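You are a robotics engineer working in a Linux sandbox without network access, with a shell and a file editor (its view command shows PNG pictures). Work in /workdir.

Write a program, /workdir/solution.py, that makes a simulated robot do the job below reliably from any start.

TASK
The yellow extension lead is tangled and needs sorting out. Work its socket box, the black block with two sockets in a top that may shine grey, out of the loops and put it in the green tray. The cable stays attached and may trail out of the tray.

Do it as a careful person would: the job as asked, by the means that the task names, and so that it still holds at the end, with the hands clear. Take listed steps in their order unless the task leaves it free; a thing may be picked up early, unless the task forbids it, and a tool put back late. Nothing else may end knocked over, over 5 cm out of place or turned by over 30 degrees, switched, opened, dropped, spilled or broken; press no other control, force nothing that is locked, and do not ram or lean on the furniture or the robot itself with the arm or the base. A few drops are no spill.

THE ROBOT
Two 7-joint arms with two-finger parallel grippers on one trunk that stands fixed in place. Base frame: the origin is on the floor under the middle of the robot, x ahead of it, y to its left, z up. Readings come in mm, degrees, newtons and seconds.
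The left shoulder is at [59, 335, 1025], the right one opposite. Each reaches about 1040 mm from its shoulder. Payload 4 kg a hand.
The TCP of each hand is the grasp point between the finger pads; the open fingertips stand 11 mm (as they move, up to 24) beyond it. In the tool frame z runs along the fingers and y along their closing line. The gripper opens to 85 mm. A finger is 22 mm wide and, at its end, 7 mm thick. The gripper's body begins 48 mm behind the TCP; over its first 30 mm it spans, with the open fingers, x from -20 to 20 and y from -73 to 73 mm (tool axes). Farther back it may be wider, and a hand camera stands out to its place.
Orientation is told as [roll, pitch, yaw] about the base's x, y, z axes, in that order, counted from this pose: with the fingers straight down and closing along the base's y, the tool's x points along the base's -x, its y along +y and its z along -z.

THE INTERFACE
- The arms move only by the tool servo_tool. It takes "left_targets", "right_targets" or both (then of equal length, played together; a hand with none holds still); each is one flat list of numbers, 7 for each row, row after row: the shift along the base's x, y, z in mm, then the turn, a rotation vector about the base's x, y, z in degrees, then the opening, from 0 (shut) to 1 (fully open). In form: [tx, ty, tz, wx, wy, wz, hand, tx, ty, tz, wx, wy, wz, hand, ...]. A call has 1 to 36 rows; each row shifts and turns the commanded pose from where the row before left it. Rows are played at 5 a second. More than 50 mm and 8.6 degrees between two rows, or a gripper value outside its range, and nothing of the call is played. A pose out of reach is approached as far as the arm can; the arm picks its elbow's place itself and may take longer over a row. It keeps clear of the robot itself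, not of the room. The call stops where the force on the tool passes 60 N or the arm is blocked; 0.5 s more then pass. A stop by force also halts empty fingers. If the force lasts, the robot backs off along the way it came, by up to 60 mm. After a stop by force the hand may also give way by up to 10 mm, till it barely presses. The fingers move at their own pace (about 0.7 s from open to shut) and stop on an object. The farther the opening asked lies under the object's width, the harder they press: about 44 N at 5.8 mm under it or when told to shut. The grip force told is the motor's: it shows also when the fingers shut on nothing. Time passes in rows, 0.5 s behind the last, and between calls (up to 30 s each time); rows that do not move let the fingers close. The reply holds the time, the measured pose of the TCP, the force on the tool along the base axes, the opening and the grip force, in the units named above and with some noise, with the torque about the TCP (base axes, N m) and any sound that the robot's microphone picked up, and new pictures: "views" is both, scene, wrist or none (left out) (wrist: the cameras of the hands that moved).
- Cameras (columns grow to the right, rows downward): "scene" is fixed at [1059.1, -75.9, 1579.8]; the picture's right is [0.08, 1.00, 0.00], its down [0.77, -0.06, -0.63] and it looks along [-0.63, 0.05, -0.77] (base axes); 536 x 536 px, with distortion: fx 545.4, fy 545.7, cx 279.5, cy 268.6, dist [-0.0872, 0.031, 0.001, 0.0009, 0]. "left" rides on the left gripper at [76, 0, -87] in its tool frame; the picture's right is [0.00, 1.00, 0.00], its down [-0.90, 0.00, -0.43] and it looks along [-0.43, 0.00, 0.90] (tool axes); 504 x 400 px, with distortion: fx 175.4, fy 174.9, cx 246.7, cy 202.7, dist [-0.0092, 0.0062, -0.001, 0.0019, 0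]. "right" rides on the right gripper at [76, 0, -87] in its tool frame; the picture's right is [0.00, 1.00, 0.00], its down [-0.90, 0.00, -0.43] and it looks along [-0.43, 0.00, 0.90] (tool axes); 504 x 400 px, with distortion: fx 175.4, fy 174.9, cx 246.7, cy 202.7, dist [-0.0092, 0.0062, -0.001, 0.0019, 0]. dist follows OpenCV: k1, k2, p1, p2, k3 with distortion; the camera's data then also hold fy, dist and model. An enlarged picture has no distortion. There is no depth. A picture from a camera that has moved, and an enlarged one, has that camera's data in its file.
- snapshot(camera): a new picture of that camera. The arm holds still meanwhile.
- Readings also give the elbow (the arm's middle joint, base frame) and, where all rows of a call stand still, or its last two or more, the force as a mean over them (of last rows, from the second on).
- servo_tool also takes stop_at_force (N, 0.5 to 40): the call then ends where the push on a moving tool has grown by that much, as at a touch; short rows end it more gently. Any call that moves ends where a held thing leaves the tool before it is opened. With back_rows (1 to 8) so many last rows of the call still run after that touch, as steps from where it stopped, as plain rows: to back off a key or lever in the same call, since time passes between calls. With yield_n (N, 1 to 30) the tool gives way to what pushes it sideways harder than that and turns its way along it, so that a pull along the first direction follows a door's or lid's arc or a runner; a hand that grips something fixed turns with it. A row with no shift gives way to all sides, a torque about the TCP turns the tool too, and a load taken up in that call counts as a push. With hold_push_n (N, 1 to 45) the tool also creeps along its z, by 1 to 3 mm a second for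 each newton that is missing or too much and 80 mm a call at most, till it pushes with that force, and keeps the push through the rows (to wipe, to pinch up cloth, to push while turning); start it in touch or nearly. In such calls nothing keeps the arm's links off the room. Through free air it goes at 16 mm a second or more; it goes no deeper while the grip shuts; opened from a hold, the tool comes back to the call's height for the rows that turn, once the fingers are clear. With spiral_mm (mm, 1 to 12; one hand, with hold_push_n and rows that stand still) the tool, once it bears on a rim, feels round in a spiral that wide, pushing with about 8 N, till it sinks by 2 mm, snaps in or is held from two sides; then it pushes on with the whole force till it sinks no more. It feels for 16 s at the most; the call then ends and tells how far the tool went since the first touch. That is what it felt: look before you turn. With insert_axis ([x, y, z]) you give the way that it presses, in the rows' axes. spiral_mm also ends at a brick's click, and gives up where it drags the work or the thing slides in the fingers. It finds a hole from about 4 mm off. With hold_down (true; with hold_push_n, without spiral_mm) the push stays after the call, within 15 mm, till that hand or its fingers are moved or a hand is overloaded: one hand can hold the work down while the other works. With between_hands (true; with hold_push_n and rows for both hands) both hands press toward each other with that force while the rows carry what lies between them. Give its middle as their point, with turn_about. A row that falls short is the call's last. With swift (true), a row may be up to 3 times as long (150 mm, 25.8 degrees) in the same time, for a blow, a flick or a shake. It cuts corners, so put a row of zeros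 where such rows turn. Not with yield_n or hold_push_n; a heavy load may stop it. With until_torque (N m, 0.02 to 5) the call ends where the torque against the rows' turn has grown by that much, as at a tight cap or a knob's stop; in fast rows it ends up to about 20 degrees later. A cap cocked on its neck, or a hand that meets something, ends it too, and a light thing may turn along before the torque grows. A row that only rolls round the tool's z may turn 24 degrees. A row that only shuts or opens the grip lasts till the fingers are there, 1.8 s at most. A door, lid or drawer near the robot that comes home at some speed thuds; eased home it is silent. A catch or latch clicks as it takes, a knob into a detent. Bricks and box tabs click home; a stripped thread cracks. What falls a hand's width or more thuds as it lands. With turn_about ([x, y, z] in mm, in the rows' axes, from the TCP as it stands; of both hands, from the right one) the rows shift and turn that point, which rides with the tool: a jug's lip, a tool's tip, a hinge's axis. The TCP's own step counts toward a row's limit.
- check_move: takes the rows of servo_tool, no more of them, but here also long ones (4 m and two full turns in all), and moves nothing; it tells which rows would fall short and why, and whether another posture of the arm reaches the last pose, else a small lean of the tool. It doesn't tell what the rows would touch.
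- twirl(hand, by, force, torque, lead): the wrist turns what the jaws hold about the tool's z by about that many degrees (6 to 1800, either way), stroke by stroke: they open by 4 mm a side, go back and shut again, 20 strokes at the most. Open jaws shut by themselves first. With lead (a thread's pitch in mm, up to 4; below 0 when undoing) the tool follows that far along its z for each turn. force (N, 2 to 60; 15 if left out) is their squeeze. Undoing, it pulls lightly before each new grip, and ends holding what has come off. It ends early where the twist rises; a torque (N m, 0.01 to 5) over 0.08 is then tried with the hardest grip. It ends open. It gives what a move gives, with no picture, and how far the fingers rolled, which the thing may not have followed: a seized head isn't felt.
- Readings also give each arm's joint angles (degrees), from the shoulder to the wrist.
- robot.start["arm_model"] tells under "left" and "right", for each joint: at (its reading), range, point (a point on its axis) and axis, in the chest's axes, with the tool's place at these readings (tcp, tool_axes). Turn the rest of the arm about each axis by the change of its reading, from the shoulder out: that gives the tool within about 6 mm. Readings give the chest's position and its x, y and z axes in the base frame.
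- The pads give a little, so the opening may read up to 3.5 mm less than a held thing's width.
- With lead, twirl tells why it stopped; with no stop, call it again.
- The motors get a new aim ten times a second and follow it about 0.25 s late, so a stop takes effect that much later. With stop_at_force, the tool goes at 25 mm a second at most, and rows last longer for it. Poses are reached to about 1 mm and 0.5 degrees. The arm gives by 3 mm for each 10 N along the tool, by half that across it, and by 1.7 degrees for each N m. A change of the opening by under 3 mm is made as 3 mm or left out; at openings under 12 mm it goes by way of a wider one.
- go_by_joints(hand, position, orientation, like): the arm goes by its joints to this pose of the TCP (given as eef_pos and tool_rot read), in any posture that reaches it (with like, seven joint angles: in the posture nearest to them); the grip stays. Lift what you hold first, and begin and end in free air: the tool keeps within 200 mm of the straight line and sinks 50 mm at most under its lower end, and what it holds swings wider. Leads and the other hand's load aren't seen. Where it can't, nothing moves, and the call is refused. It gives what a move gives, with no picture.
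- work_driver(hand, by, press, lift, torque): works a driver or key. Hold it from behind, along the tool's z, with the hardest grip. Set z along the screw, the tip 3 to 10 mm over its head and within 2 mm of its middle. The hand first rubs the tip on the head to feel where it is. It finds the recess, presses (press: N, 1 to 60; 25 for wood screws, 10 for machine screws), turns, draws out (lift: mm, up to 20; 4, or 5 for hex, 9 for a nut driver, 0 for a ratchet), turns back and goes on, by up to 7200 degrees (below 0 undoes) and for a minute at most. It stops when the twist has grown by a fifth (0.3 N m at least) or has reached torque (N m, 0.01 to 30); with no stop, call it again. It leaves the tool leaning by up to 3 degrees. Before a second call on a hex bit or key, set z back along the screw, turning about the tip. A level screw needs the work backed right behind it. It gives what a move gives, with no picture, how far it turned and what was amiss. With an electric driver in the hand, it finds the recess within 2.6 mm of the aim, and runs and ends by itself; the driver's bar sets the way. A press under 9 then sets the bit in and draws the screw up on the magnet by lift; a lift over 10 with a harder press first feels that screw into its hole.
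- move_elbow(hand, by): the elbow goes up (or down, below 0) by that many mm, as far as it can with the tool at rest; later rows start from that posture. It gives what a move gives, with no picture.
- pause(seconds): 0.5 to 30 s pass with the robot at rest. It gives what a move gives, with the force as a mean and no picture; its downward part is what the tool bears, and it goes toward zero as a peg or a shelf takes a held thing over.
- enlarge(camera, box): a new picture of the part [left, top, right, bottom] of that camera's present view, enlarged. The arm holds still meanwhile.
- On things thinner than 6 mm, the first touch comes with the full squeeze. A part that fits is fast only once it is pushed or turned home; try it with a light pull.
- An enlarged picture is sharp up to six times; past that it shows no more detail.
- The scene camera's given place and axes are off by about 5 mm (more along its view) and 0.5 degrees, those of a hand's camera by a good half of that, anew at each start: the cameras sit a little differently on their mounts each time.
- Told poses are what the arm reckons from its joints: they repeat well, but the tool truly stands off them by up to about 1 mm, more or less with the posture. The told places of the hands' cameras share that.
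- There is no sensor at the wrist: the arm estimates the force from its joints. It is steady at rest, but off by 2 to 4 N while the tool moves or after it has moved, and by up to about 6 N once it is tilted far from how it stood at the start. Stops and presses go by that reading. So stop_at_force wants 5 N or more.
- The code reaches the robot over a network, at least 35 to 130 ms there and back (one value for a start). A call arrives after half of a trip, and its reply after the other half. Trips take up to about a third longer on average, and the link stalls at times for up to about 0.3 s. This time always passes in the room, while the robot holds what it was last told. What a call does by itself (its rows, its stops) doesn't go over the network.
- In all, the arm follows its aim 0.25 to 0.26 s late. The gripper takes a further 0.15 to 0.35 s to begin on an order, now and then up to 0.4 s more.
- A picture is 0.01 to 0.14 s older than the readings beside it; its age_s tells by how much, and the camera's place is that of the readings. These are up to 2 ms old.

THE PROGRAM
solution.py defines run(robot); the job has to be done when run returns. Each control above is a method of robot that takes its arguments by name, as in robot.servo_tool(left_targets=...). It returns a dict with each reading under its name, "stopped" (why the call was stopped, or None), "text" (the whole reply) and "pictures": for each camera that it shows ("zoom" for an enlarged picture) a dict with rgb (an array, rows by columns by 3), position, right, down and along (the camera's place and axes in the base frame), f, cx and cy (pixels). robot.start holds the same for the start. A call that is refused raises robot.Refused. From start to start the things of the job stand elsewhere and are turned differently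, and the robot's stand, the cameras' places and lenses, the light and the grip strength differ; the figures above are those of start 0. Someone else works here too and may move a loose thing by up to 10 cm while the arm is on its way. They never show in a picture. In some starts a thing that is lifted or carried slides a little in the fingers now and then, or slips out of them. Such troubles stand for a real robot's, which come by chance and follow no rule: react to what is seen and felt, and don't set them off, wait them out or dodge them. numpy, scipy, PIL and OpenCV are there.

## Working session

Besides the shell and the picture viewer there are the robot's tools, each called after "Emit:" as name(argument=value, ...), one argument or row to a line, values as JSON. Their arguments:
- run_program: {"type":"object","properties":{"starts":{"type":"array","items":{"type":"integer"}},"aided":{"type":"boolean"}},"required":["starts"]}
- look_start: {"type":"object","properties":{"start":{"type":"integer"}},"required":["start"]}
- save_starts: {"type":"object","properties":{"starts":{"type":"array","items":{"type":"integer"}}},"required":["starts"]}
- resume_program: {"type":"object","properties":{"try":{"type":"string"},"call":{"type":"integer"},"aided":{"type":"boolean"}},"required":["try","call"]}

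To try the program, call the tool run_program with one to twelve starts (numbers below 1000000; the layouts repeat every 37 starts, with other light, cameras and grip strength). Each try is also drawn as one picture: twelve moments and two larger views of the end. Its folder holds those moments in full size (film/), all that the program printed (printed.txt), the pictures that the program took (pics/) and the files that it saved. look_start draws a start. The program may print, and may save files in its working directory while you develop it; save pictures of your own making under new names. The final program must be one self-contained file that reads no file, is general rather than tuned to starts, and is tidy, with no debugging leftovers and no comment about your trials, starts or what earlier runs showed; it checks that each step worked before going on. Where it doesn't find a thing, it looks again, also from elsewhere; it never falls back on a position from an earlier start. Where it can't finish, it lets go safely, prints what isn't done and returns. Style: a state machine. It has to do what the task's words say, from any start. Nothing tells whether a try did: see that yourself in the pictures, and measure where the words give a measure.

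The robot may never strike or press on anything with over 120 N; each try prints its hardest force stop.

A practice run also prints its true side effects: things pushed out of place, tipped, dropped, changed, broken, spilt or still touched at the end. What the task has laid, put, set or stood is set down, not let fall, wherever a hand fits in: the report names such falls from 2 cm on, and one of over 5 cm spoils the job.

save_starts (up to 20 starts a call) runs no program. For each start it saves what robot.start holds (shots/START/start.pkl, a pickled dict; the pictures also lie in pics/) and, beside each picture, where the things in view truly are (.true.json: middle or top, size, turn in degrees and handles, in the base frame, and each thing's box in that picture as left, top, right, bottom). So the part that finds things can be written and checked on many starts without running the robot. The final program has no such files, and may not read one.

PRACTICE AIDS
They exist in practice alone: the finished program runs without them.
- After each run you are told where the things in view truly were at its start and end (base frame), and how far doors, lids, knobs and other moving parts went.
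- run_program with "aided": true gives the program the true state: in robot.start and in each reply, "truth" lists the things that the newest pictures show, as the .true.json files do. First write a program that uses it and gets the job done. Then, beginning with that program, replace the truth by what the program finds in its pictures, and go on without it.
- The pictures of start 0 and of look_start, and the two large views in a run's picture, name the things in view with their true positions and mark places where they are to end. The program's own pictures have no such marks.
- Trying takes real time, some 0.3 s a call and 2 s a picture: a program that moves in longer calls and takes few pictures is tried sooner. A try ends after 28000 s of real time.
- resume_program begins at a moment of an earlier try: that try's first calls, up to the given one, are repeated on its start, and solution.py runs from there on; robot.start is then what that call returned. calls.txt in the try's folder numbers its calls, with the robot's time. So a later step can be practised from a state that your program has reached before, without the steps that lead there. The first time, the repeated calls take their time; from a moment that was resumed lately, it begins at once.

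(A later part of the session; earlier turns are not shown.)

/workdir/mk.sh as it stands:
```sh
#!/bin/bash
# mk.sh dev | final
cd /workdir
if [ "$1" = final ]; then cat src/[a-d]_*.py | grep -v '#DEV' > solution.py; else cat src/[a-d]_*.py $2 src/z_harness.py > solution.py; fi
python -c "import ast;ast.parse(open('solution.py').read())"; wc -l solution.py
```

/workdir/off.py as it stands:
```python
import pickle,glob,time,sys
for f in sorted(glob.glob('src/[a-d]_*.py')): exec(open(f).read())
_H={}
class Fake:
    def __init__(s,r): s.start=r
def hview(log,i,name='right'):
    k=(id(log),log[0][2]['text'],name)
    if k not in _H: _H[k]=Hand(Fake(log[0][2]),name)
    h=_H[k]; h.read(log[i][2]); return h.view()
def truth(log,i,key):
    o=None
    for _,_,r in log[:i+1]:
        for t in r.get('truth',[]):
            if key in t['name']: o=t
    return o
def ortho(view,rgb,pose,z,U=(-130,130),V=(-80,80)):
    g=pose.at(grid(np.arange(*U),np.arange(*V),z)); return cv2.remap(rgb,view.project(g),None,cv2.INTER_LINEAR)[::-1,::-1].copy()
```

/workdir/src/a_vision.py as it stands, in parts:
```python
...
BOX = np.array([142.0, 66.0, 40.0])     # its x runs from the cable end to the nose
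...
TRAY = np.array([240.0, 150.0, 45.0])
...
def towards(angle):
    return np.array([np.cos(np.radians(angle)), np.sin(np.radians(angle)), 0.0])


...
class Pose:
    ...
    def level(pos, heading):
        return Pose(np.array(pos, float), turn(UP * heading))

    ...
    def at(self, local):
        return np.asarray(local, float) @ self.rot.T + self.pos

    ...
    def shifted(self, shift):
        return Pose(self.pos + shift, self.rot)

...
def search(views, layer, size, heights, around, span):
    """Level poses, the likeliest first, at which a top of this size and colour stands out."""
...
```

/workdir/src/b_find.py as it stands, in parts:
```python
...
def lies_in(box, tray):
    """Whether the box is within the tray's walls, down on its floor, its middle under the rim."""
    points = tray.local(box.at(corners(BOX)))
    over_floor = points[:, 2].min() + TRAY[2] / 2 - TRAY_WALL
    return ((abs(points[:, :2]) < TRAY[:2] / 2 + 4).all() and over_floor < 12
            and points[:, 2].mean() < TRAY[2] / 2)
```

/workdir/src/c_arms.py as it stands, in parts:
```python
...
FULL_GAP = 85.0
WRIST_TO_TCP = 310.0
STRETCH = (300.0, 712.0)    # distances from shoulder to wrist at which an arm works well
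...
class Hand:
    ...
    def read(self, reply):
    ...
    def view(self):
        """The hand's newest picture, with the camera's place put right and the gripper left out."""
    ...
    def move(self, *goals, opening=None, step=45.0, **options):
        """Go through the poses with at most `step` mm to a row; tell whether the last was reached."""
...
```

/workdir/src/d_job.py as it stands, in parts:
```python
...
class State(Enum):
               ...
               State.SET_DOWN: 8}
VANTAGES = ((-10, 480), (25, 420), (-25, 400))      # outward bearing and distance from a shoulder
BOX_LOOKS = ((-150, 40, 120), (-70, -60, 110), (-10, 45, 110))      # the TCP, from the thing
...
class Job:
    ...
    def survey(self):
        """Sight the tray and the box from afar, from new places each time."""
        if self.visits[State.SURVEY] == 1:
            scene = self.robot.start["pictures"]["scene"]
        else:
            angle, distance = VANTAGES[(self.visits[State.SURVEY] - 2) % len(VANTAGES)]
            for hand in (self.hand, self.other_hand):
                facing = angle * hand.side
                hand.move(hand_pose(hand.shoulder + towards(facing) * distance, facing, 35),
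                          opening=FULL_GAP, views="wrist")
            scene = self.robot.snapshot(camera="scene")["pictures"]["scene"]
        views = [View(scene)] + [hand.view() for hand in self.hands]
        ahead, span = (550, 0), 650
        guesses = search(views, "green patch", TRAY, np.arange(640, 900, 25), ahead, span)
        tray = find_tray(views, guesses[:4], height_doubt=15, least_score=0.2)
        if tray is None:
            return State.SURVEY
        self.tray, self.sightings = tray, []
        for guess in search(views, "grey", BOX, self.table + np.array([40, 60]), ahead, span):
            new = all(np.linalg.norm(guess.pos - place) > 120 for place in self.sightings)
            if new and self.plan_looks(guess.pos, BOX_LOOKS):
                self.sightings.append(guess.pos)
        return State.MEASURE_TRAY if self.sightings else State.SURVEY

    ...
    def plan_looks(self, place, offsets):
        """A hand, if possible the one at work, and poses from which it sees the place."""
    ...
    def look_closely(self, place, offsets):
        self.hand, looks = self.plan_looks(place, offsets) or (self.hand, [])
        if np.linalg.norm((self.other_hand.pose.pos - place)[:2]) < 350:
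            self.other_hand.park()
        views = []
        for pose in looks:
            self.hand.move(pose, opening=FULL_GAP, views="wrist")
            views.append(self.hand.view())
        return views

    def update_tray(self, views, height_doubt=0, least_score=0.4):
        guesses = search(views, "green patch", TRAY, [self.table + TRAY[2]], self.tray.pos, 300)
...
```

```bash
cd /workdir && cat src/a_vision.py
```

```text
"""Free the socket box of a tangled extension lead and set it down in the green tray.

The strands that lie across the box are pinched and lifted over its nose (the end
without the cable), so that only its own cable follows when it is carried away.
All lengths are in mm, all angles in degrees, all poses in the base frame.
"""
import itertools
from collections import Counter
from dataclasses import dataclass
from enum import Enum, auto

import cv2
import numpy as np
from scipy.spatial.transform import Rotation

BOX = np.array([142.0, 66.0, 40.0])     # its x runs from the cable end to the nose
BOX_BEVEL = 4.3                         # dark edge round the box's shining top
BOX_MARKS = np.array(                   # dark slots and holes in the top: x, y, length, width
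    [(x, y, 9.0, 3.2) for x in (-22, 34) for y in (-15, 15)]
    + [(-22, 0, 4.4, 4.4), (34, 0, 4.4, 4.4), (53.5, 0, 4.4, 14.0)]
    + [(x, y, 4.4, 4.4) for x in (-60, 54.5) for y in (-21, 21)])
TRAY = np.array([240.0, 150.0, 45.0])
TRAY_WALL = 5.0
TRAY_RIM = 4.0
CABLE = 7.0
UP = np.array([0.0, 0.0, 1.0])


# ---------------------------------------------------------------- geometry

def wrap(angle, period=360.0):
    return (angle + period / 2) % period - period / 2


def bearing(vector):
    return float(np.degrees(np.arctan2(vector[1], vector[0])))


def towards(angle):
    return np.array([np.cos(np.radians(angle)), np.sin(np.radians(angle)), 0.0])


def turn(rotvec):
    return Rotation.from_rotvec(rotvec, degrees=True).as_matrix()


def turn_between(start, end):
    return Rotation.from_matrix(end @ start.T).as_rotvec(degrees=True)


def corners(size):
    return np.array(list(itertools.product((-0.5, 0.5), repeat=3))) * size


@dataclass
class Pose:
    pos: np.ndarray
    rot: np.ndarray

    @staticmethod
    def level(pos, heading):
        return Pose(np.array(pos, float), turn(UP * heading))

    @property
    def heading(self):
        return bearing(self.rot[:, 0])

    @property
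    def tilt(self):
        return float(np.degrees(np.arccos(min(1.0, abs(self.rot[2, 2])))))

    def at(self, local):
        return np.asarray(local, float) @ self.rot.T + self.pos

    def local(self, points):
        return (points - self.pos) @ self.rot

    def shifted(self, shift):
        return Pose(self.pos + shift, self.rot)

    def at_height(self, z):
        return self.shifted(UP * (z - self.pos[2]))

    def levelled(self):
        return Pose.level(self.pos, self.heading)

    def inverse(self):
        return Pose(-self.pos @ self.rot, self.rot.T)

    def __matmul__(self, other):
        return Pose(self.at(other.pos), self.rot @ other.rot)


# ---------------------------------------------------------------- pictures

def ramp(values, low, high):
    return np.clip((values - low) / (high - low), 0.0, 1.0).astype(np.float32)


def filled(mask):
    """The convex hulls of a mask's larger patches."""
    mask = cv2.morphologyEx(mask.astype(np.uint8), cv2.MORPH_OPEN, np.ones((3, 3)))
    mask = cv2.morphologyEx(mask, cv2.MORPH_CLOSE, np.ones((7, 7)))
    hulls = np.zeros(mask.shape, np.float32)
    for patch in cv2.findContours(mask, cv2.RETR_EXTERNAL, cv2.CHAIN_APPROX_SIMPLE)[0]:
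        if cv2.contourArea(patch) > 150:
            cv2.fillConvexPoly(hulls, cv2.convexHull(patch), 1.0)
    return hulls


class View:
    """A picture with its camera, split into layers that do not depend on the colour cast."""

    def __init__(self, picture):
        self.eye = np.array(picture["position"], float)
        self.axes = np.array([picture[k] for k in ("right", "down", "along")], float)
        self.focal = np.array([picture["f"], picture.get("fy", picture["f"])])
        self.middle = np.array([picture["cx"], picture["cy"]])
        self.dist = picture.get("dist", np.zeros(5))
        rgb = np.asarray(picture["rgb"], np.float32)
        self.clear = np.ones(rgb.shape[:2], np.float32)
        logs = np.log(cv2.GaussianBlur(rgb, (0, 0), 1.0) + 12.0)
        bright = logs.mean(axis=2)
        lit = bright > np.percentile(bright, 40)
        red, green, blue = np.moveaxis(logs - self.wood_colour(logs[lit]), 2, 0)
        cool = blue - (red + green) / 2
        greenness = np.minimum(green - red, green - blue)
        self.layers = {
            "light": np.log(cv2.GaussianBlur(rgb.min(axis=2), (0, 0), 0.6) + 20.0),
            "green": cv2.morphologyEx(ramp(greenness, 0.02, 0.14), cv2.MORPH_CLOSE, np.ones((3, 3))),
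            "green patch": filled(greenness > 0.06),
            "grey": (ramp(cool, 0.02, 0.13) * ramp(cool, 0.32, 0.22)
                     * ramp(abs(green - red - 0.07), 0.13, 0.07) * ramp(blue, -0.8, -0.2)),
            "warm": red - blue,
        }

    @staticmethod
    def wood_colour(logs):
        """The commonest colour among the lit pixels, which serves as white."""
        tint = logs - logs.mean(axis=1, keepdims=True)
        usual = np.ones(len(logs), bool)
        for share in (60, 40, 25):
            off = np.linalg.norm(tint - np.median(tint[usual], axis=0), axis=1)
            usual = off <= np.percentile(off, share)
        return logs[usual].mean(axis=0)

    def project(self, points):
        seen = (points - self.eye) @ self.axes.T
        depth = np.maximum(seen[..., 2], 5.0)
        x, y = np.clip(seen[..., 0] / depth, -3, 3), np.clip(seen[..., 1] / depth, -3, 3)
        k1, k2, p1, p2, k3 = self.dist
        r2 = np.minimum(x * x + y * y, np.sum((self.middle / self.focal) ** 2) * 1.3)
        gain = 1 + r2 * (k1 + r2 * (k2 + r2 * k3))
        bent = np.stack([x * gain + 2 * p1 * x * y + p2 * (r2 + 2 * x * x),
                         y * gain + p1 * (r2 + 2 * y * y) + 2 * p2 * x * y], axis=-1)
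        return (bent * self.focal + self.middle).astype(np.float32)

    def hide(self, points):
        """Leave out what lies behind the convex body with these corners."""
        hull = cv2.convexHull(self.project(points).astype(np.int32))
        cv2.fillConvexPoly(self.clear, hull, 0.0)

    def sample(self, layer, points):
        """A layer's values at a two-dimensional array of points, and which of them are in sight."""
        pixels = self.project(points)
        return (cv2.remap(self.layers[layer], pixels, None, cv2.INTER_LINEAR),
                cv2.remap(self.clear, pixels, None, cv2.INTER_NEAREST))


def grid(xs, ys, z):
    x, y = np.meshgrid(xs, ys, indexing="ij")
    return np.stack([x, y, np.full(x.shape, float(z))], axis=-1)


def blend(views, layer, points, doubt=0.01):
    """A layer's mean over the views that have each point in sight."""
    values, clear = np.moveaxis([view.sample(layer, points) for view in views], 1, 0)
    return (values * clear).sum(axis=0) / (clear.sum(axis=0) + doubt)


def search(views, layer, size, heights, around, span):
    """Level poses, the likeliest first, at which a top of this size and colour stands out."""
    cell, border = 5.0, 18.0
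    steps = np.arange(-span, span + 1, cell)
    half = np.ceil((np.hypot(*size[:2]) / 2 + border) / cell)
    patch = grid(*[np.arange(-half, half + 1) * cell] * 2, 0)
    kernels = {}
    for heading in range(0, 180, 10):
        outside = (abs(patch @ turn(UP * heading)) - size / 2).max(axis=2)
        top, ring = outside < -2, (outside > 2) & (outside < border)
        kernels[heading] = (top / top.sum() - ring / ring.sum()).astype(np.float32)
    found = []
    for z in heights:
        plane = grid(around[0] + steps, around[1] + steps, z)
        plan = blend(views, layer, plane, doubt=0.5)
        for heading, kernel in kernels.items():
            match = cv2.filter2D(plan, -1, kernel, borderType=cv2.BORDER_REPLICATE)
            peaks = (match > 0.12) & (match == cv2.dilate(match, np.ones((21, 21))))
            found += [(score, point, heading) for score, point in zip(match[peaks], plane[peaks])]
    poses = []
    for _, point, heading in sorted(found, key=lambda item: -item[0]):
        if all(np.linalg.norm((point - pose.pos)[:2]) > 60 or abs(wrap(heading - pose.heading, 180)) > 45
               for pose in poses):
            poses.append(Pose.level(point - UP * size[2] / 2, heading))
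        if len(poses) == 6:
            break
    return poses


def outline(size, inset):
    """Points round the top of a block, and the outward direction at each."""
    points, outward = [], []
    for axis, sign in itertools.product((0, 1), (-1, 1)):
        normal, along = np.eye(3)[axis] * sign, np.eye(3)[1 - axis]
        for share in np.linspace(-0.42, 0.42, 14 + 8 * axis):
            points.append(normal * (size[axis] / 2 - inset) + UP * size[2] / 2
                          + along * share * (size[1 - axis] - 2 * inset))
            outward.append(normal)
    return np.array(points), np.array(outward)


def edge_step(view, layer, contrast, pos, rot, points, across):
    """For many poses: the summed fall of a layer across an outline, and the points in sight."""
    inner, clear_in = view.sample(layer, (points - across) @ rot.transpose(0, 2, 1) + pos[:, None])
    outer, clear_out = view.sample(layer, (points + across) @ rot.transpose(0, 2, 1) + pos[:, None])
    clear = clear_in * clear_out
    return np.array([(np.tanh((inner - outer) / contrast) * clear).sum(axis=1), clear.sum(axis=1)])


def box_edges(view, pos, rot, blur):
    points, outward = outline(BOX, BOX_BEVEL)
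    shine = edge_step(view, "light", 0.25, pos, rot, points, outward * min(blur, 3.0))
    if blur < 3.0:
        return shine
    colour = edge_step(view, "grey", 0.8, pos, rot, points, outward * blur)
    return (shine + colour) / 2


def mark_edges(view, pos, rot, blur):
    ways = np.array([(1, 0, 0), (-1, 0, 0), (0, 1, 0), (0, -1, 0)])
    points = np.concatenate([(x, y, BOX[2] / 2) + ways * (length, width, 0) / 2
                             for x, y, length, width in BOX_MARKS])
    return edge_step(view, "light", 0.3, pos, rot, points, np.tile(ways, (len(BOX_MARKS), 1)) * -1.5)


def tray_edges(view, pos, rot, blur):
    rim, outward = outline(TRAY, 0.0)
    eye = Pose(pos[0], rot[0]).local(view.eye)
    near = ((eye - rim) * outward).sum(axis=1) > 0
    border = rim - np.outer(near, UP * TRAY[2])     # the green of a near wall ends at its foot
    colour = edge_step(view, "green", 0.6, pos, rot, border, outward * blur * 1.5)
    if blur > 4.5 or np.linalg.norm(eye) > 350:
        return colour
    shine = edge_step(view, "light", 0.3, pos, rot, np.r_[rim, rim - outward * TRAY_RIM],
                      np.r_[outward, -outward] * TRAY_RIM / 2)
    return colour / 2 + shine / 4


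def fit(views, edges, guess, spread):
    """Refine a pose until its outline lies on the edges in the pictures.

    spread is the doubt in the guess: shifts along and turns about its own axes.
    Gives the pose and how well the outline in sight is borne out, from 0 to 1.
    """
    random = np.random.default_rng(0)
    spread = np.array(spread, float)
    mean, cover = np.zeros(6), np.eye(6)
    for blur in np.geomspace(9.0, 1.6, 18):
        trials = random.multivariate_normal(mean, cover, 300)
        trials[0] = mean
        pos, rot = guess.at(trials[:, :3] * spread[:3]), guess.rot @ turn(trials[:, 3:] * spread[3:])
        step, count = sum(edges(view, pos, rot, blur) for view in views)
        scores = step / (np.median(count) + 5) - 0.003 * (trials ** 2).sum(axis=1)
        best = trials[np.argsort(-scores)[:30]]
        moved = best - mean
        mean, cover = best.mean(axis=0), 0.75 * moved.T @ moved / len(best) + 0.25 * cover
    mean = mean * spread
    pose = guess @ Pose(mean[:3], turn(mean[3:]))
    step, count = sum(edges(view, pose.pos[None], pose.rot[None], 2.2) for view in views)
    return pose, float(step[0] / (count[0] + 5))
```

```bash
cd /workdir && cat src/b_find.py src/c_arms.py
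```

```text
# ---------------------------------------------------------------- finding the things

def green_overlap(views, tray):
    """How well the green in sight at and round the tray fills just its opening, from 0 to 1."""
    plane = grid(np.arange(-200, 201, 8), np.arange(-160, 161, 8), TRAY[2] / 2)
    inside = (abs(plane) <= TRAY / 2).all(axis=2)
    green, clear = np.moveaxis([view.sample("green patch", tray.at(plane)) for view in views], 1, 0)
    return (green * inside * clear).sum() / ((np.maximum(green, inside) * clear).sum() + 20)


def find_tray(views, guesses, height_doubt, least_score):
    fits = [fit(views, tray_edges, guess, [12, 12, height_doubt, 0, 0, 6]) for guess in guesses]
    scores = [score * green_overlap(views, tray) for tray, score in fits]
    print("tray", fits and (fits[np.argmax(scores)][0].pos.round(), round(fits[np.argmax(scores)][0].heading)), np.round(scores, 2))  #DEV
    return fits[np.argmax(scores)][0] if max(scores, default=0) > least_score else None


def slot_darkness(views, box):
    """How much darker the top is at its slots than where they would be with the ends swapped."""
    marks = np.c_[BOX_MARKS[:7, :2], np.full(7, BOX[2] / 2)][None]
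    total = count = 0.0
    for view in views:
        slots, clear = view.sample("light", box.at(marks))
        swapped, also_clear = view.sample("light", box.at(marks * [-1, -1, 1]))
        total += ((swapped - slots) * clear * also_clear).sum()
        count += (clear * also_clear).sum()
    return total / (count + 1)


def find_box(views, around, top_heights):
    for guess in search(views, "grey", BOX, top_heights, around, 220):
        box, score = fit(views, box_edges, guess, [6, 6, 8, 5, 5, 5])
        darkness = slot_darkness(views, box)
        print("box", box.pos.round(), round(box.heading), round(box.tilt), round(score, 2), round(darkness, 2))  #DEV
        if score > 0.5 and abs(darkness) > 0.15:
            return box if darkness > 0 else box @ Pose.level([0, 0, 0], 180)
    return None


def find_held_box(view, guess):
    """The pose of a box that may have slid or swung between the pads, from the marks in its top."""
    along, up, pitch = np.reshape(np.meshgrid(np.arange(-30, 31, 1.5), np.arange(-32, 7, 1.5),
                                              np.arange(-24, 25, 2.0)), (3, -1))
    pos = guess.at(np.c_[along, 0 * along, up])
    rot = guess.rot @ turn(np.outer(pitch, [0, 1, 0]))
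    best = mark_edges(view, pos, rot, 0)[0].argmax()
    box, score = fit([view], mark_edges, Pose(pos[best], rot[best]), [0.7, 1, 1.5, 0, 1.5, 0.7])
    print("held", box.pos.round(), round(box.heading), round(box.tilt), round(score, 2))  #DEV
    return box if score > 0.4 else None


def strands_on(views, box):
    """Points (along, across) of the box's top that have cable, bare or taped black, lying on them."""
    top = grid(np.arange(-64, 65), np.arange(-26, 27), (BOX[2] + CABLE) / 2)
    warm, light = (blend(views, layer, box.at(top)) for layer in ("warm", "light"))
    dark = (cv2.morphologyEx(light, cv2.MORPH_BLACKHAT, np.ones((21, 1))) > 0.35) & (light != 0)
    _, patch, stats, _ = cv2.connectedComponentsWithStats(dark.astype(np.uint8))
    taped = dark & (stats[patch, cv2.CC_STAT_WIDTH] > 30)
    bare = (warm > np.percentile(warm, 30) + 0.22) & (light != 0)
    cable = cv2.morphologyEx((bare | taped).astype(np.uint8), cv2.MORPH_OPEN, np.ones((3, 5)), borderValue=0)
    return top[cable > 0][:, :2]


def pinch_place(strands):
    """Where beside the box, in its frame, to pinch the strands; the hand's facing and opening."""
    across = np.unique(strands[:, 1])
    front = np.array([strands[strands[:, 1] == v, 0].max() for v in across]) - CABLE / 2
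    side = -1.0 if np.polyfit(across, front, 1)[0] > 0 else 1.0  # where they lie farthest back
    near = side * across >= np.median(side * across)
    slope = np.clip(np.polyfit(across[near], front[near], 1)[0], -0.7, 0.7)
    v, z = side * (BOX[1] / 2 + 20), BOX[2] / 2 + 1
    u = front[near].mean() + slope * (v - across[near].mean())
    if u < -55:     # behind the box the fingers have room to turn along the strands
        return (u - CABLE, v, z), bearing(-side * np.array([slope, 1.0])), 51
    return (u - 20, v, z), -side * 90, FULL_GAP


def loop_at_nose(view, box):
    """Whether cable runs close by both sides of a held box's nose."""
    strips = (grid(np.arange(20, 90, 2), side * np.arange(38, 60, 2), 0) for side in (-1, 1))
    samples = (view.sample("warm", box.at(strip)) for strip in strips)
    return all(((warm > 0.3) * clear).sum() > 8 for warm, clear in samples)


def lies_in(box, tray):
    """Whether the box is within the tray's walls, down on its floor, its middle under the rim."""
    points = tray.local(box.at(corners(BOX)))
    over_floor = points[:, 2].min() + TRAY[2] / 2 - TRAY_WALL
    return ((abs(points[:, :2]) < TRAY[:2] / 2 + 4).all() and over_floor < 12
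            and points[:, 2].mean() < TRAY[2] / 2)


# ---------------------------------------------------------------- arms

FULL_GAP = 85.0
WRIST_TO_TCP = 310.0
STRETCH = (300.0, 712.0)    # distances from shoulder to wrist at which an arm works well
LOOK_LEAN = 25.0            # at this lean a hand's camera looks straight down


def hand_pose(pos, facing, lean):
    """A hand with its camera toward `facing`, its fingers swung that way from straight down."""
    return Pose(np.array(pos, float), turn(UP * facing) @ turn([0, -lean, 0]) @ np.diag([1, -1, -1]))


def hand_shapes(gap):
    """Convex bodies, in the tool frame, that cover what a hand's camera sees of its gripper."""
    half, tip = gap / 2, 26 - gap * 0.14
    shapes = [[(x, y, z) for x, z in ((20, -48), (-20, -48), (38, -85)) for y in (-40, 40)]]
    for side in (-1, 1):
        shapes.append([(x, side * y, z) for x in (-12, 12) for y in (half - 1, half + 9)
                       for z in (-25, tip)])
        shapes.append([(x, side * y, z) for x in (-16, 20) for y, z in (
            (half, tip - 44), (half + 24, tip - 44), (55 + half / 2, -70), (70, -85), (15, -85))])
    return shapes


def camera_error(picture, tool):
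    """How far, in the tool frame, a hand's camera sits from its told place, and how sure that is.

    Found from where it sees the open gripper's light pad edges and dark link holes.
    """
    points, darkward = [], []
    for side in (-1, 1):
        for z in np.linspace(-24, 2, 4):
            points += [(11, side * 43.0, z), (11, side * 49.3, z)]
            darkward += [(0, -side * 2, 0), (0, side * 2, 0)]
        for hole in ((19.5, side * 29.3, -58.0), (19.5, side * 23.8, -64.5)):
            for way in np.array([(0, 1, 0), (0, -1, 0), (0, 0, 1), (0, 0, -1)]):
                points.append(hole + way * 1.6)
                darkward.append(-way)
    shifts = np.array(list(itertools.product(np.linspace(-10.5, 10.5, 29), repeat=3)))
    step, _ = edge_step(View(picture), "light", 0.4, tool.at(-shifts), tool.rot[None],
                        np.array(points), np.array(darkward))
    return shifts[step.argmax()], step.max() / len(points)


class Hand:
    """An arm with its gripper and camera."""

    def __init__(self, robot, name):
        self.robot, self.name = robot, name
        self.side = 1 if name == "left" else -1
        start = robot.start
        chest = Pose(np.array(start["chest position"]), np.array(start["chest axes"]).T)
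        self.shoulder = chest.at(start["arm_model"][name]["point"][1])
        self.opening = FULL_GAP
        self.camera_error, self.camera_score = np.zeros(3), 0.48
        self.read(start)

    def read(self, reply):
        angles = Rotation.from_euler("xyz", reply[self.name + "_tool_rot"], degrees=True)
        self.pose = Pose(np.array(reply[self.name + "_eef_pos"], float),
                         angles.as_matrix() @ np.diag([-1, 1, -1]))
        self.gap = reply[self.name + "_finger_gap"]
        self.roll = -self.side * reply[self.name + "_joint angles"][6]
        self.stopped = reply["stopped"]
        self.pictures = reply.get("pictures", {})

    def view(self):
        """The hand's newest picture, with the camera's place put right and the gripper left out."""
        picture = self.pictures[self.name]
        if self.gap > FULL_GAP - 1 and self.camera_score < 0.7:
            error, score = camera_error(picture, self.pose)
            if score > self.camera_score:
                self.camera_error, self.camera_score = error, score
        view = View(picture)
        view.eye += self.pose.rot @ self.camera_error
        for shape in hand_shapes(self.gap):
            view.hide(self.pose.at(shape))
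        return view

    def has_room(self, pose):
        """Whether the wrist is then at a good distance from its shoulder and clear of the other."""
        wrist = pose.at([0, 0, -WRIST_TO_TCP])
        return (STRETCH[0] < np.linalg.norm(wrist - self.shoulder) < STRETCH[1]
                and np.linalg.norm(wrist[:2] - self.shoulder[:2] * [1, -1]) > 170)

    def twist(self, pose):
        """How far the camera is turned from facing outward; the last joint turns about as far."""
        return wrap(pose.heading - bearing(pose.pos - self.shoulder))

    def reaches(self, pose, slack=0.1):
        """Whether the arm gets to the pose, or to within so many degrees of it."""
        lean = np.linalg.norm(turn_between(pose.rot, self.eased(pose).rot))
        return self.has_room(self.eased(pose)) and lean < slack and abs(self.twist(pose)) < 120 + slack

    def eased(self, pose):
        """The pose, leaned toward or away from the shoulder as far as the arm's reach demands."""
        axis = towards(bearing(pose.pos - self.shoulder) - 90)
        leaned = (Pose(pose.pos, turn(axis * lean) @ pose.rot)
                  for lean in sorted(range(-24, 37, 2), key=abs))
        return next(filter(self.has_room, leaned), pose)

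    def distance(self, place):
        return np.linalg.norm(place - self.shoulder)

    def rows(self, goals, step):
        """Servo rows through the poses, turning the way round that the last joint allows."""
        rows, start, roll = [], self.pose, self.roll
        for goal in goals:
            swing = wrap(bearing(goal.pos - self.shoulder) - bearing(start.pos - self.shoulder))
            rough = self.twist(goal) - roll + swing
            spin = rough + wrap(goal.heading - start.heading - rough)
            tip = turn_between(start.rot, turn(-UP * spin) @ goal.rot)
            shift = goal.pos - start.pos
            count = int(max(np.linalg.norm(shift) / step, (abs(spin) + np.linalg.norm(tip)) / 8.4)) + 1
            rots = [turn(UP * spin * share) @ turn(tip * share) for share in np.linspace(0, 1, count + 1)]
            rows += [[*shift / count, *turn_between(before, after), self.opening / FULL_GAP]
                     for before, after in zip(rots, rots[1:])]
            start, roll = goal, self.twist(goal)
        return rows

    def play(self, rows, **options):
        options[self.name + "_targets"] = np.ravel(rows).tolist()
        self.read(self.robot.servo_tool(**options))

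    def move(self, *goals, opening=None, step=45.0, **options):
        """Go through the poses with at most `step` mm to a row; tell whether the last was reached."""
        if opening is not None:
            self.opening = opening
        rows = self.rows(goals, step)
        for first in range(0, len(rows), 36):
            self.play(rows[first:first + 36], **options)
            if self.stopped:
                return False
        return (np.linalg.norm(goals[-1].pos - self.pose.pos) < 6
                and np.linalg.norm(turn_between(self.pose.rot, goals[-1].rot)) < 4)

    def jaws(self, opening):
        self.opening = opening
        self.play([[0, 0, 0, 0, 0, 0, opening / FULL_GAP]] * 2)

    def look(self):
        self.pictures = self.robot.snapshot(camera=self.name)["pictures"]
        return self.view()

    def park(self):
        """Open the hand and swing it out to the side, at the height of its shoulder."""
        rest = hand_pose(self.shoulder + towards(50 * self.side) * 400, 50 * self.side, 0)
        if np.linalg.norm(rest.pos - self.pose.pos) > 20:
            self.move(rest, opening=FULL_GAP)
```

```bash
cd /workdir && cat t15.py && cat src/z_harness.py && cat src/x_drop.py && ls runs | tail -20 && grep -n -i "stopped\|SURVEY\|INSPECT" runs/029_start46/full.txt | head -60
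```

```text
exec(open('off.py').read())
import builtins,json
for s in [int(a) for a in sys.argv[1:]]:
    st=pickle.load(open(f'shots/{s}/start.pkl','rb'))
    t={t['name']:t for c in['scene','left','right'] for t in json.load(open(f'shots/{s}/pics/000_{c}.true.json'))['things']}
    b=t.get('black socket box'); t=t.get('pale green tray')
    job=Job(Fake(st)); job.visits[State.SURVEY]=1
    print=lambda *a: builtins.print(np.max(a[-1],initial=0),end=' ')
    r=job.survey(); print=builtins.print
    if job.tray is None or not b or not t: print(s,r,bool(b),bool(t),job.sightings); continue
    p=job.tray
    print(s,(p.pos-t['centre']).round(),round(wrap(p.heading-t['yaw'],180)),[int(np.linalg.norm((q-b['centre'])[:2])) for q in job.sightings],[q[:2].astype(int).tolist() for q in job.sightings[1:]])


# ================= practice harness (never part of the final file)
import pickle as _pickle, time as _time


class _Spy:
    def __init__(self, robot):
        self._r, self.start, self.Refused = robot, robot.start, robot.Refused
        self.log, self.T = [("start", {}, robot.start)], {}
        self._note("start", {}, robot.start)

    def _note(self, name, kw, r):
        hands = [h for h in ("left", "right") if h + "_targets" in kw]
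        for h in hands:
            print("   #%d t=%s" % (len(self.log) - 1, r["clock"]), h[0], *[np.round(r[h + k]).astype(int).tolist() for k in ("_eef_pos", "_tool_rot", "_ft_force")],
                  r[h + "_finger_gap"], np.round(r[h + "_joint angles"]).astype(int).tolist(), (r["stopped"] or "")[:110])
        for l in r["text"].split("\n"):
            if "out of reach" in l or "sound" in l.lower() or "heard" in l: print("   !!", l[:200])
        for t in r.get("truth", []):
            o = self.T.get(t["name"])
            if ("box" in t["name"] or "tray" in t["name"]) and (o is None or any(o.get(k) != t.get(k) for k in ("centre", "yaw", "tilt"))):
                print("        T", t["name"][-4:], t["centre"], round(wrap(t.get("yaw") + 180)), t.get("tilt"))
            self.T[t["name"]] = t

    def __getattr__(self, name):
        def call(**kw):
            r = getattr(self._r, name)(**kw)
            self.log.append((name, kw, r))
            self._note(name, kw, r)
            return r
        return call


_run = run


def run(robot):
    import io, contextlib
    out = io.StringIO()
    try:
        with contextlib.redirect_stdout(out):
            spy = _Spy(robot)
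            _run(spy)
    finally:
        open("full.txt", "w").write(out.getvalue())
        print(" ".join(l for l in out.getvalue().split("\n") if l[:1].isupper()), "| tilt", spy.T.get("black socket box", {}).get("tilt"), "| short:", out.getvalue().count("out of reach,"))
        _pickle.dump(spy.log, open("log.pkl", "wb"))

import random as _random
_play = Hand.play
_D = {"state": None, "done": False}
def _wrap_state(name):
    f = getattr(Job, name)
    def g(self):
        _D["state"] = name
        try: return f(self)
        finally: _D["state"] = None
    setattr(Job, name, g)
_wrap_state("lift"); _wrap_state("carry")
_R = _random.SystemRandom()
_WHEN = _R.choice(WHEN) if "WHEN" in globals() else "carry"
def play(self, rows, **o):
    if _D["state"] == _WHEN and not _D["done"]:
        _D["done"] = True
        k = _R.randint(6, len(rows) - 1) if _WHEN == 'lift' else _R.randint(0, len(rows) - 1)
        print("DROP", _WHEN, k, len(rows))
        rows = [list(r) for r in (list(rows) + [[0] * 7] * 4)[:k + 4]][:36]
        for r in rows[k:]: r[6] = 0.9
        _play(self, rows, views="wrist")
        self.gap = 0
        return
    _play(self, rows, **o)
Hand.play = play
029_start46
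029_start47
030_start4
031_start4
032_start38
032_start46
032_start48
032_start50
032_start51
032_start52
032_start54
032_start55
033_start37
033_start40
033_start56
033_start74
033_start75
033_start76
033_start78
033_start79
3:SURVEY
10:INSPECT
28:INSPECT
47:INSPECT
52:INSPECT
68:INSPECT
79:   #39 t=103.8 r [610, -219, 746] [44, 57, -124] [0, 2, -1] 42.5 [34, 74, 22, 132, -8, -86, -3] stopped in row 2 (right hand): the held thing left the tool; the commanded pose is now the measured one
86:INSPECT
96:SURVEY
105:INSPECT
112:INSPECT
121:INSPECT
134:INSPECT
145:SURVEY
155:INSPECT
162:INSPECT
175:INSPECT
186:INSPECT
199:SURVEY
208:INSPECT
216:INSPECT
223:INSPECT
235:INSPECT
245:SURVEY
256:INSPECT
263:INSPECT
270:INSPECT
277:INSPECT
287:SURVEY
298:INSPECT
309:INSPECT
316:INSPECT
319:   #135 t=298.9 l [227, -40, 882] [-1, 21, 112] [-2, -1, -1] 85.0 [35, 21, -38, 128, 45, 20, -42] stopped in row 12 (left hand): the force on the tool passed its limit at 81 N (the readings are from after the
329:SURVEY
```

```bash
cd /workdir && sed -n 60,135p runs/029_start46/full.txt | cut -c1-220; echo ...; sed -n 285,335p runs/029_start46/full.txt | cut -c1-220
```

```text
recheck [ 0.1 -0.4 -0. ] 0.62
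   #30 t=82.8 r [618, -222, 749] [35, 56, -129] [0, 1, -2] 85.0 [25, 69, 18, 131, 2, -81, 2] 
        T  box [622.0, -220.0, 747.0] 31 139
   #31 t=84.3 r [617, -222, 750] [35, 56, -129] [-1, 1, -2] 69.8 [25, 68, 18, 131, 2, -81, 2] 
        T  box [622.0, -221.0, 747.0] 30 141
   #32 t=85.7 r [617, -222, 750] [35, 56, -129] [0, 1, -2] 85.0 [25, 68, 18, 131, 2, -81, 2] 
        T  box [622.0, -220.0, 747.0] 31 140
   #33 t=87.6 r [583, -229, 838] [35, 56, -129] [0, 2, -2] 85.0 [26, 54, 20, 142, 6, -78, 4] 
INSPECT
   #34 t=90.4 r [471, -210, 869] [0, 25, -168] [0, 1, -1] 85.0 [24, 19, 8, 131, -2, 5, -4] 
   #35 t=92.3 r [568, -290, 858] [0, 25, -168] [1, 0, -1] 85.0 [-5, 29, -9, 116, 0, 10, 10] 
   #36 t=94.3 r [607, -179, 859] [0, 25, -168] [0, 0, 0] 85.0 [19, 33, 4, 106, -1, 16, -4] 
box [ 622. -219.  746.] 30 37 0.77 0.6
strands 0 0
GRASP
   #37 t=98.6 r [614, -221, 806] [45, 57, -123] [-1, 2, -2] 85.0 [34, 64, 25, 136, -5, -81, -2] 
recheck [-0.1  0.9  1.5] 0.58
   #38 t=101.7 r [612, -220, 747] [44, 57, -123] [-4, 3, 0] 85.0 [33, 74, 22, 132, -8, -86, -2] 
        T  box [606.0, -219.0, 730.0] 53 92
   #39 t=103.8 r [610, -219, 746] [44, 57, -124] [0, 2, -1] 42.5 [34, 74, 22, 132, -8, -86, -3] stopped in row 2 (right hand): the held thing left the tool; the commanded pose is now the measured one
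        T  box [605.0, -228.0, 724.0] 51 71
   #40 t=105.2 r [610, -220, 747] [44, 57, -124] [1, 1, -1] 85.0 [34, 74, 23, 132, -8, -86, -4] 
        T  box [593.0, -217.0, 661.0] 52 82
   #41 t=107.2 r [573, -225, 832] [44, 57, -124] [-1, 1, -2] 85.0 [35, 61, 25, 144, -4, -86, -2] 
   !! heard: thud
        T  box [523.0, -288.0, 33.0] 141 90
INSPECT
   #42 t=110.1 r [468, -210, 868] [0, 25, -168] [1, 2, -1] 85.0 [27, 19, 11, 131, -15, 5, 9] 
   #43 t=111.3 r [566, -292, 855] [0, 25, -168] [0, 2, -2] 85.0 [-2, 29, -5, 117, -12, 11, 21] 
   #44 t=112.5 r [603, -177, 857] [0, 25, -169] [0, 0, -1] 85.0 [25, 33, 11, 107, -12, 16, 5] 
box [ 394. -256.  737.] 6 5 0.27 0.17
box [564. -65. 759.] 0 5 0.31 0.04
box [ 841. -234.  754.] 2 11 0.49 0.13
box [496. -33. 717.] -4 7 0.22 0.01
box [534.   1. 738.] 90 8 0.31 0.08
box [ 411. -235.  742.] 67 7 0.27 -0.07
SURVEY
   #45 t=115.7 r [531, -251, 1025] [0, 35, -170] [0, 1, -1] 85.0 [22, 4, 14, 118, -6, 23, 6] 
   #46 t=119.6 l [533, 252, 1025] [0, 35, 170] [-2, 0, -1] 85.0 [1, 5, -8, 117, 1, 23, 0] 
tray (array([525., 245., 744.]), 90) [0.5  0.08 0.15 0.14]
MEASURE_TRAY
   #48 t=123.4 l [408, 217, 933] [0, 25, 169] [-1, 0, -1] 85.0 [11, 3, -10, 134, 15, 18, -24] 
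   #49 t=125.4 l [466, 307, 934] [0, 25, 169] [-1, -1, -1] 85.0 [-22, 10, -24, 127, 0, 20, 10] 
tray (array([527., 244., 742.]), 91) [0.7  0.71 0.7  0.7 ]
   #50 t=129.3 r [316, -641, 1024] [0, 0, 130] [-2, 2, 0] 85.0 [-17, 17, 45, 95, -13, 74, 15] 
INSPECT
   #51 t=133.3 l [321, 222, 912] [0, 25, 176] [-1, 0, -2] 85.0 [-45, -9, -70, 145, 3, 15, -26] 
   !! left hand out of reach, approached as far as the arm can: row 5 (row 5: joint 4 at its end (1 is at the shoulder); short by 41.0 mm and 2.0 degrees)
   #52 t=135.3 l [160, 33, 869] [0, 25, -174] [-1, 0, -1] 85.0 [-38, -41, -106, 126, -24, 39, -62] 
   !! left hand out of reach, approached as far as the arm can: row 6 (row 6: the arm would meet the robot's body; short by 17.0 mm and 1.0 degrees)
   #53 t=138.5 l [132, 67, 852] [0, 25, -169] [-1, 0, -1] 85.0 [-61, -24, -151, 132, 23, 35, -123] 
box [ 290. -140.  734.] 153 5 0.22 -0.05
INSPECT
   #54 t=140.9 l [169, 184, 887] [0, 20, -161] [-2, 1, -1] 85.0 [-42, -5, -118, 145, 26, 37, -117] 
   !! left hand out of reach, approached as far as the arm can: row 3 (row 3: joint 4 at its end (1 is at the shoulder); short by 7.0 mm and 1.0 degrees)
   #55 t=144.7 r [186, -280, 950] [0, 12, -167] [0, 1, 0] 85.0 [-13, -32, -16, 145, -13, 56, 18] 
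   !! right hand out of reach, approached as far as the arm can: row 10 (row 10: joint 4 at its end (1 is at the shoulder); short by 41.0 mm and 7.0 degrees)
   #56 t=145.6 r [186, -271, 949] [0, 12, -166] [-1, 2, -1] 85.0 [-16, -33, -19, 145, -16, 56, 20] 
   !! right hand out of reach, approached as far as the arm can: row 1 (row 1: the arm would meet the robot's body; short by 36.0 mm and 5.0 degrees)
   #57 t=146.5 r [183, -261, 948] [0, 12, -165] [-1, 0, 0] 85.0 [-21, -34, -23, 145, -19, 57, 24] 
   !! right hand out of reach, approached as far as the arm can: row 1 (row 1: the arm would meet the robot's body; short by 32.0 mm and 4.0 degrees)
INSPECT
   #58 t=147.3 r [183, -261, 948] [0, 12, -165] [-1, 1, 0] 85.0 [-21, -34, -23, 145, -19, 57, 24] 
   !! right hand out of reach, approached as far as the arm can: row 1 (row 1: joint 4 at its end (1 is at the shoulder); short by 15.0 mm and 8.0 degrees)
   #59 t=148.1 r [183, -261, 948] [0, 12, -165] [-1, 1, 0] 85.0 [-21, -34, -23, 145, -19, 57, 24] 
   !! right hand out of reach, approached as far as the arm can: row 1 (row 1: the arm would meet the robot's body; short by 12.0 mm and 8.0 degrees)
   #60 t=148.9 r [183, -261, 948] [0, 12, -165] [-1, 0, 0] 85.0 [-21, -34, -23, 145, -19, 57, 24] 
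   !! right hand out of reach, approached as far as the arm can: row 1 (row 1: joint 4 at its end (1 is at the shoulder); short by 15.0 mm and 8.0 degrees)
box [ 123. -515.  722.] -1 9 0.25 -0.14
box [  50. -359.  749.] 39 7 0.38 0.0
box [ 133. -492.  727.] 100 6 0.24 0.16
box [  79. -318.  739.] 88 6 0.17 0.34
box [ 119. -513.  717.] 55 9 0.54 0.12
box [   5. -387.  722.] 83 11 0.11 -0.32
INSPECT
   #61 t=153.7 r [317, -642, 1025] [0, 0, 130] [0, 1, -1] 85.0 [-46, 14, 7, 94, -2, 72, 3] 
...
box [ 196. -164.  723.] 61 6 0.26 -0.17
box [ 180. -142.  776.] 108 20 0.46 -0.05
SURVEY
   #122 t=271.6 r [56, -122, 906] [1, 23, -139] [-1, 1, -1] 85.0 [39, -8, -76, 145, 26, 35, -96] 
   !! right hand out of reach, approached as far as the arm can: row 2 (row 2: joint 4 at its end (1 is at the shoulder); short by 23.0 mm and 3.0 degrees)
   #123 t=273.6 l [442, 513, 1025] [0, 35, -155] [-2, 0, -2] 85.0 [-39, -2, -12, 124, -5, 23, 6] 
tray (array([526., 241., 737.]), 90) [0.63 0.18 0.13 0.11]
MEASURE_TRAY
   #125 t=277.4 l [408, 214, 927] [0, 25, 168] [-2, 0, -1] 85.0 [-10, 6, -35, 134, 30, 19, -39] 
   #126 t=279.4 l [467, 303, 927] [0, 25, 169] [-1, 0, -1] 85.0 [-39, 14, -45, 127, 20, 19, -10] 
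tray (array([527., 244., 741.]), 91) [0.72 0.72 0.15 0.12 0.17]
   #127 t=282.2 r [59, -130, 909] [1, 22, -141] [0, 1, 0] 85.0 [40, -13, -70, 145, 16, 35, -85] 
   !! right hand out of reach, approached as far as the arm can: row 1 (row 1: joint 4 at its end (1 is at the shoulder); short by 33.0 mm and 5.0 degrees)
INSPECT
   #128 t=283.9 r [50, -25, 897] [1, 23, -123] [0, 0, -1] 85.0 [-18, -13, -116, 139, 13, 19, -54] 
   !! right hand out of reach, approached as far as the arm can: row 3 (row 3: the arm would meet the robot's body; short by 18.0 mm and 3.0 degrees)
   #129 t=286.5 r [138, 233, 864] [0, 25, -92] [-1, 1, 0] 85.0 [-100, -33, -176, 105, -22, 19, 31] 
   #130 t=287.3 r [120, 244, 864] [0, 25, -92] [0, 0, 0] 85.0 [-94, -34, -171, 104, -27, 20, 32] 
   !! right hand out of reach, approached as far as the arm can: row 1 (row 1: the arm would meet the other arm; short by 19.0 mm and 0.0 degrees)
box [ 46. 425. 772.] 106 6 0.22 -0.01
box [ -3. 460. 759.] 9 8 0.12 0.05
box [ 25. 396. 774.] 58 3 0.1 -0.02
box [-81. 410. 779.] 89 3 0.02 -0.11
box [-14. 520. 717.] 113 8 0.16 -0.29
INSPECT
   #131 t=291.7 r [92, -3, 862] [0, 25, -75] [0, 2, 0] 85.0 [-89, -15, -150, 145, -84, 24, 121] 
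   !! right hand out of reach, approached as far as the arm can: row 6 (row 6: joint 4 at its end (1 is at the shoulder); short by 18.0 mm and 1.0 degrees)
   #132 t=293.3 r [92, -6, 862] [0, 25, -75] [-1, 1, 0] 85.0 [-75, -17, -133, 145, -84, 30, 122] 
   !! right hand out of reach, approached as far as the arm can: row 1 (row 1: joint 4 at its end (1 is at the shoulder); short by 40.0 mm and 3.0 degrees)
   #133 t=294.4 r [91, -7, 862] [0, 25, -75] [0, 1, 0] 85.0 [-70, -19, -125, 145, -83, 33, 122] 
   !! right hand out of reach, approached as far as the arm can: row 1 (row 1: joint 4 at its end (1 is at the shoulder); short by 41.0 mm and 3.0 degrees)
INSPECT
   #134 t=295.8 r [92, -8, 863] [0, 25, -75] [-1, 1, 0] 85.0 [-60, -24, -111, 145, -83, 41, 122] 
   !! right hand out of reach, approached as far as the arm can: row 1 (row 1: joint 4 at its end (1 is at the shoulder); short by 29.0 mm and 7.0 degrees)
   #135 t=298.9 l [227, -40, 882] [-1, 21, 112] [-2, -1, -1] 85.0 [35, 21, -38, 128, 45, 20, -42] stopped in row 12 (left hand): the force on the tool passed its limit at 81 N (the readings are from after the
   !! left hand out of reach, approached as far as the arm can: row 11 (row 11: the arm would meet the other arm; short by 17.0 mm and 2.0 degrees)
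   #136 t=300.4 l [182, -98, 876] [0, 22, 108] [14, 2, -3] 85.0 [48, 25, -35, 123, 50, 22, -50] 
   !! left hand out of reach, approached as far as the arm can: row 3 (row 3: the arm would meet the other arm; short by 40.0 mm and 3.0 degrees)
   #137 t=301.4 l [180, -104, 876] [0, 22, 107] [13, 5, -1] 84.6 [48, 26, -35, 122, 51, 21, -50] 
   !! left hand out of reach, approached as far as the arm can: row 1 (row 1: the arm would meet the other arm; short by 32.0 mm and 3.0 degrees)
box [ 291. -206.  756.] 12 15 0.27 -0.03
box [ 289. -190.  726.] 55 4 0.19 -0.02
box [ 297. -190.  744.] 144 8 0.21 0.06
box [  73. -363.  716.] 70 13 0.45 0.02
SURVEY
This step has been tried too often.
   #138 t=303.7 l [181, -102, 877] [0, 22, 106] [16, 12, 3] 84.6 [48, 25, -36, 122, 50, 21, -49] 
   #139 t=304.6 l [180, -105, 878] [-1, 22, 106] [14, 2, -5] 84.6 [49, 25, -34, 122, 51, 21, -51] 
   !! left hand out of reach, approached as far as the arm can: row 1 (row 1: the arm would meet the other arm; short by 11.0 mm and 0.0 degrees)
Not done: the socket box has not been seen to lie in the green tray.
```

```bash
cd /workdir && python - <<'E'
import re
p='src/c_arms.py'; s=open(p).read()
s=s.replace('''LOOK_LEAN = 25.0 ''','''TRUNK_ROOM = 160.0          # how far ahead of the robot's middle a hand has to stay
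LOOK_LEAN = 25.0 ''')
s=s.replace('''        """Whether the wrist is then at a good distance from its shoulder and clear of the other."""
        wrist = pose.at([0, 0, -WRIST_TO_TCP])
        return (STRETCH[0] < np.linalg.norm(wrist - self.shoulder) < STRETCH[1]
                and np.linalg.norm(wrist[:2] - self.shoulder[:2] * [1, -1]) > 170)''','''        """Whether the wrist is then at a good distance from its shoulder and clear of the trunk."""
        wrist = pose.at([0, 0, -WRIST_TO_TCP])
        return (STRETCH[0] < np.linalg.norm(wrist - self.shoulder) < STRETCH[1]
                and np.linalg.norm(wrist[:2] - self.shoulder[:2] * [1, -1]) > 170
                and pose.pos[0] > TRUNK_ROOM)''')
open(p,'w').write(s)
p='src/d_job.py'; s=open(p).read()
s=s.replace('''        ahead, span = (550, 0), 650
        guesses = search(views, "green patch", TRAY, np.arange(640, 900, 25), ahead, span)
''','''        span = 650
        guesses = search(views, "green patch", TRAY, np.arange(640, 900, 25), (550, 0), span)
''')
s=s.replace('''        for guess in search(views, "grey", BOX, self.table + np.array([40, 60]), ahead, span):
            new = all(np.linalg.norm(guess.pos - place) > 120 for place in self.sightings)
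            if new and self.plan_looks(guess.pos, BOX_LOOKS):
''','''        for guess in search(views, "grey", BOX, self.table + np.array([40, 60]), (NEAREST + span, 0), span):
            new = all(np.linalg.norm(guess.pos - place) > 120 for place in self.sightings)
            if new and guess.pos[0] > NEAREST + BOX[1] / 2 and self.plan_looks(guess.pos, BOX_LOOKS):
''')
s=s.replace('''VANTAGES = ((''','''NEAREST = 260                                       # grey that is nearer belongs to the robot
VANTAGES = ((''')
s=s.replace('''            self.hand.move(pose, opening=FULL_GAP, views="wrist")
            views.append(self.hand.view())
        return views''','''            self.hand.move(pose, opening=FULL_GAP, views="wrist")
            views.append(self.hand.view())
            if self.hand.stopped:
                break
        return views''')
open(p,'w').write(s)
E
./mk.sh dev; cat off.py; time python t15.py $(seq 111 130) $(seq 148 167)
```

```text
947 solution.py
import pickle,glob,time,sys
for f in sorted(glob.glob('src/[a-d]_*.py')): exec(open(f).read())
_H={}
class Fake:
    def __init__(s,r): s.start=r
def hview(log,i,name='right'):
    k=(id(log),log[0][2]['text'],name)
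    if k not in _H: _H[k]=Hand(Fake(log[0][2]),name)
    h=_H[k]; h.read(log[i][2]); return h.view()
def truth(log,i,key):
    o=None
    for _,_,r in log[:i+1]:
        for t in r.get('truth',[]):
            if key in t['name']: o=t
    return o
def ortho(view,rgb,pose,z,U=(-130,130),V=(-80,80)):
    g=pose.at(grid(np.arange(*U),np.arange(*V),z)); return cv2.remap(rgb,view.project(g),None,cv2.INTER_LINEAR)[::-1,::-1].copy()
0.41 111 [-2.  2.  1.] 0 [9] []
0.43 112 [ 2. -2.  5.] 0 [27] []
0.45 113 [-1.  0. -3.] 0 [6] []
0.61 114 [-4. -1.  4.] 0 [13, 368] [[365, -215]]
0.37 115 [-4.  2. -5.] 0 [18, 762, 492] [[665, 535], [485, -650]]
0.6 116 [-2.  2.  3.] 0 [12] []
0.51 117 [-2. -0. -1.] 0 [2] []
0.48 118 [-3.  2. -1.] 1 [19] []
0.4 119 [ -5. -10.  -1.] 0 [35] []
0.56 120 [-6. -3.  8.] 1 [6, 349] [[335, -260]]
0.36 121 [-3. -2.  8.] -1 [8] []
0.33 122 [ 15. -14.  14.] 1 [27, 423] [[310, -230]]
0.6 123 [-3. -1.  0.] -1 [13] []
0.61 124 [-1.  1.  2.] 0 [7, 401] [[385, -425]]
0.53 125 [-5.  0.  2.] 0 [8] []
0.38 126 [ 1. -1. -3.] 0 [6, 363] [[370, -210]]
0.51 127 [ 3. -4.  7.] -1 [17, 371, 421] [[365, -275], [345, -60]]
0.51 128 [  5.   5. -11.] 0 [28, 344] [[395, -155]]
0.52 129 [-4. -1.  3.] 1 [9] []
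0.58 130 [-3.  1. -4.] 1 [6, 637, 911] [[835, 345], [315, 560]]
0.59 148 [1. 3. 2.] 0 [32, 488] [[1025, 125]]
0.4 149 [ 1. -2.  3.] 0 [19] []
0.53 150 [-2.  1.  1.] 0 [9] []
0.53 151 [-5. -3. 14.] 0 [6] []
0.44 152 [ 4.  6. -3.] -1 [2] []
0.44 153 [-3. -1.  2.] 0 [4] []
0.52 154 [-1.  1.  1.] 0 [19] []
0.55 155 [-2. -4. 10.] 2 [6] []
0.41 156 [-3. -3.  2.] 1 [31, 980, 486] [[420, 605], [895, 135]]
0.58 157 [ 2.  1. -2.] 1 [22, 505] [[830, 260]]
0.38 158 [-7.  4.  3.] 0 [8, 328] [[480, -15]]
0.31 159 [-0. -1. -6.] 1 [20, 590] [[355, 230]]
0.52 160 [ 2. -1.  1.] 0 [17] []
0.35 161 [ 7.  1. 13.] 0 [8, 414] [[345, -370]]
0.47 162 [-3. -0.  3.] 0 [16, 446, 764] [[850, 190], [555, 530]]
0.4 163 [-4. -1. -9.] 0 [12] []
0.39 164 [ 1.  3. -9.] 0 [18] []
0.54 165 [-4.  1.  1.] 0 [22, 303] [[435, -280]]
0.53 166 [-2. -1.  4.] 1 [16, 756] [[480, 505]]
0.33 167 [-1. -0.  5.] 1 [9, 512] [[625, 235]]
real	1m21.071s
user	1m17.870s
sys	0m3.918s
```

```bash
cd /workdir && cat > src/x_moved.py <<'E'

import random as _random
_R = _random.SystemRandom()
_M = {"done": False, "when": _R.choice(["survey", "measure_tray", "measure_tray", "aim"])}
def _wrap_state(name):
    f = getattr(Job, name)
    def g(self):
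        r = f(self)
        if not _M["done"] and (name != "aim" or (r is State.SET_DOWN and lies_in(self.spot, self.tray))):
            _M["done"] = True
            d = towards(_R.uniform(0, 360)) * (_R.uniform(80, 100) if name != "aim" else _R.uniform(30, 100))
            a = _R.uniform(-20, 20) * (name != "aim")
            print("MOVED", name, d.round(), round(a))
            self.tray = Pose.level(self.tray.pos + d, self.tray.heading + a)
            if name == "aim": self.spot = self.spot.shifted(d)
        return r
    setattr(Job, name, g)
_wrap_state(_M["when"])
E
./mk.sh dev src/x_moved.py
```

```text
965 solution.py
```

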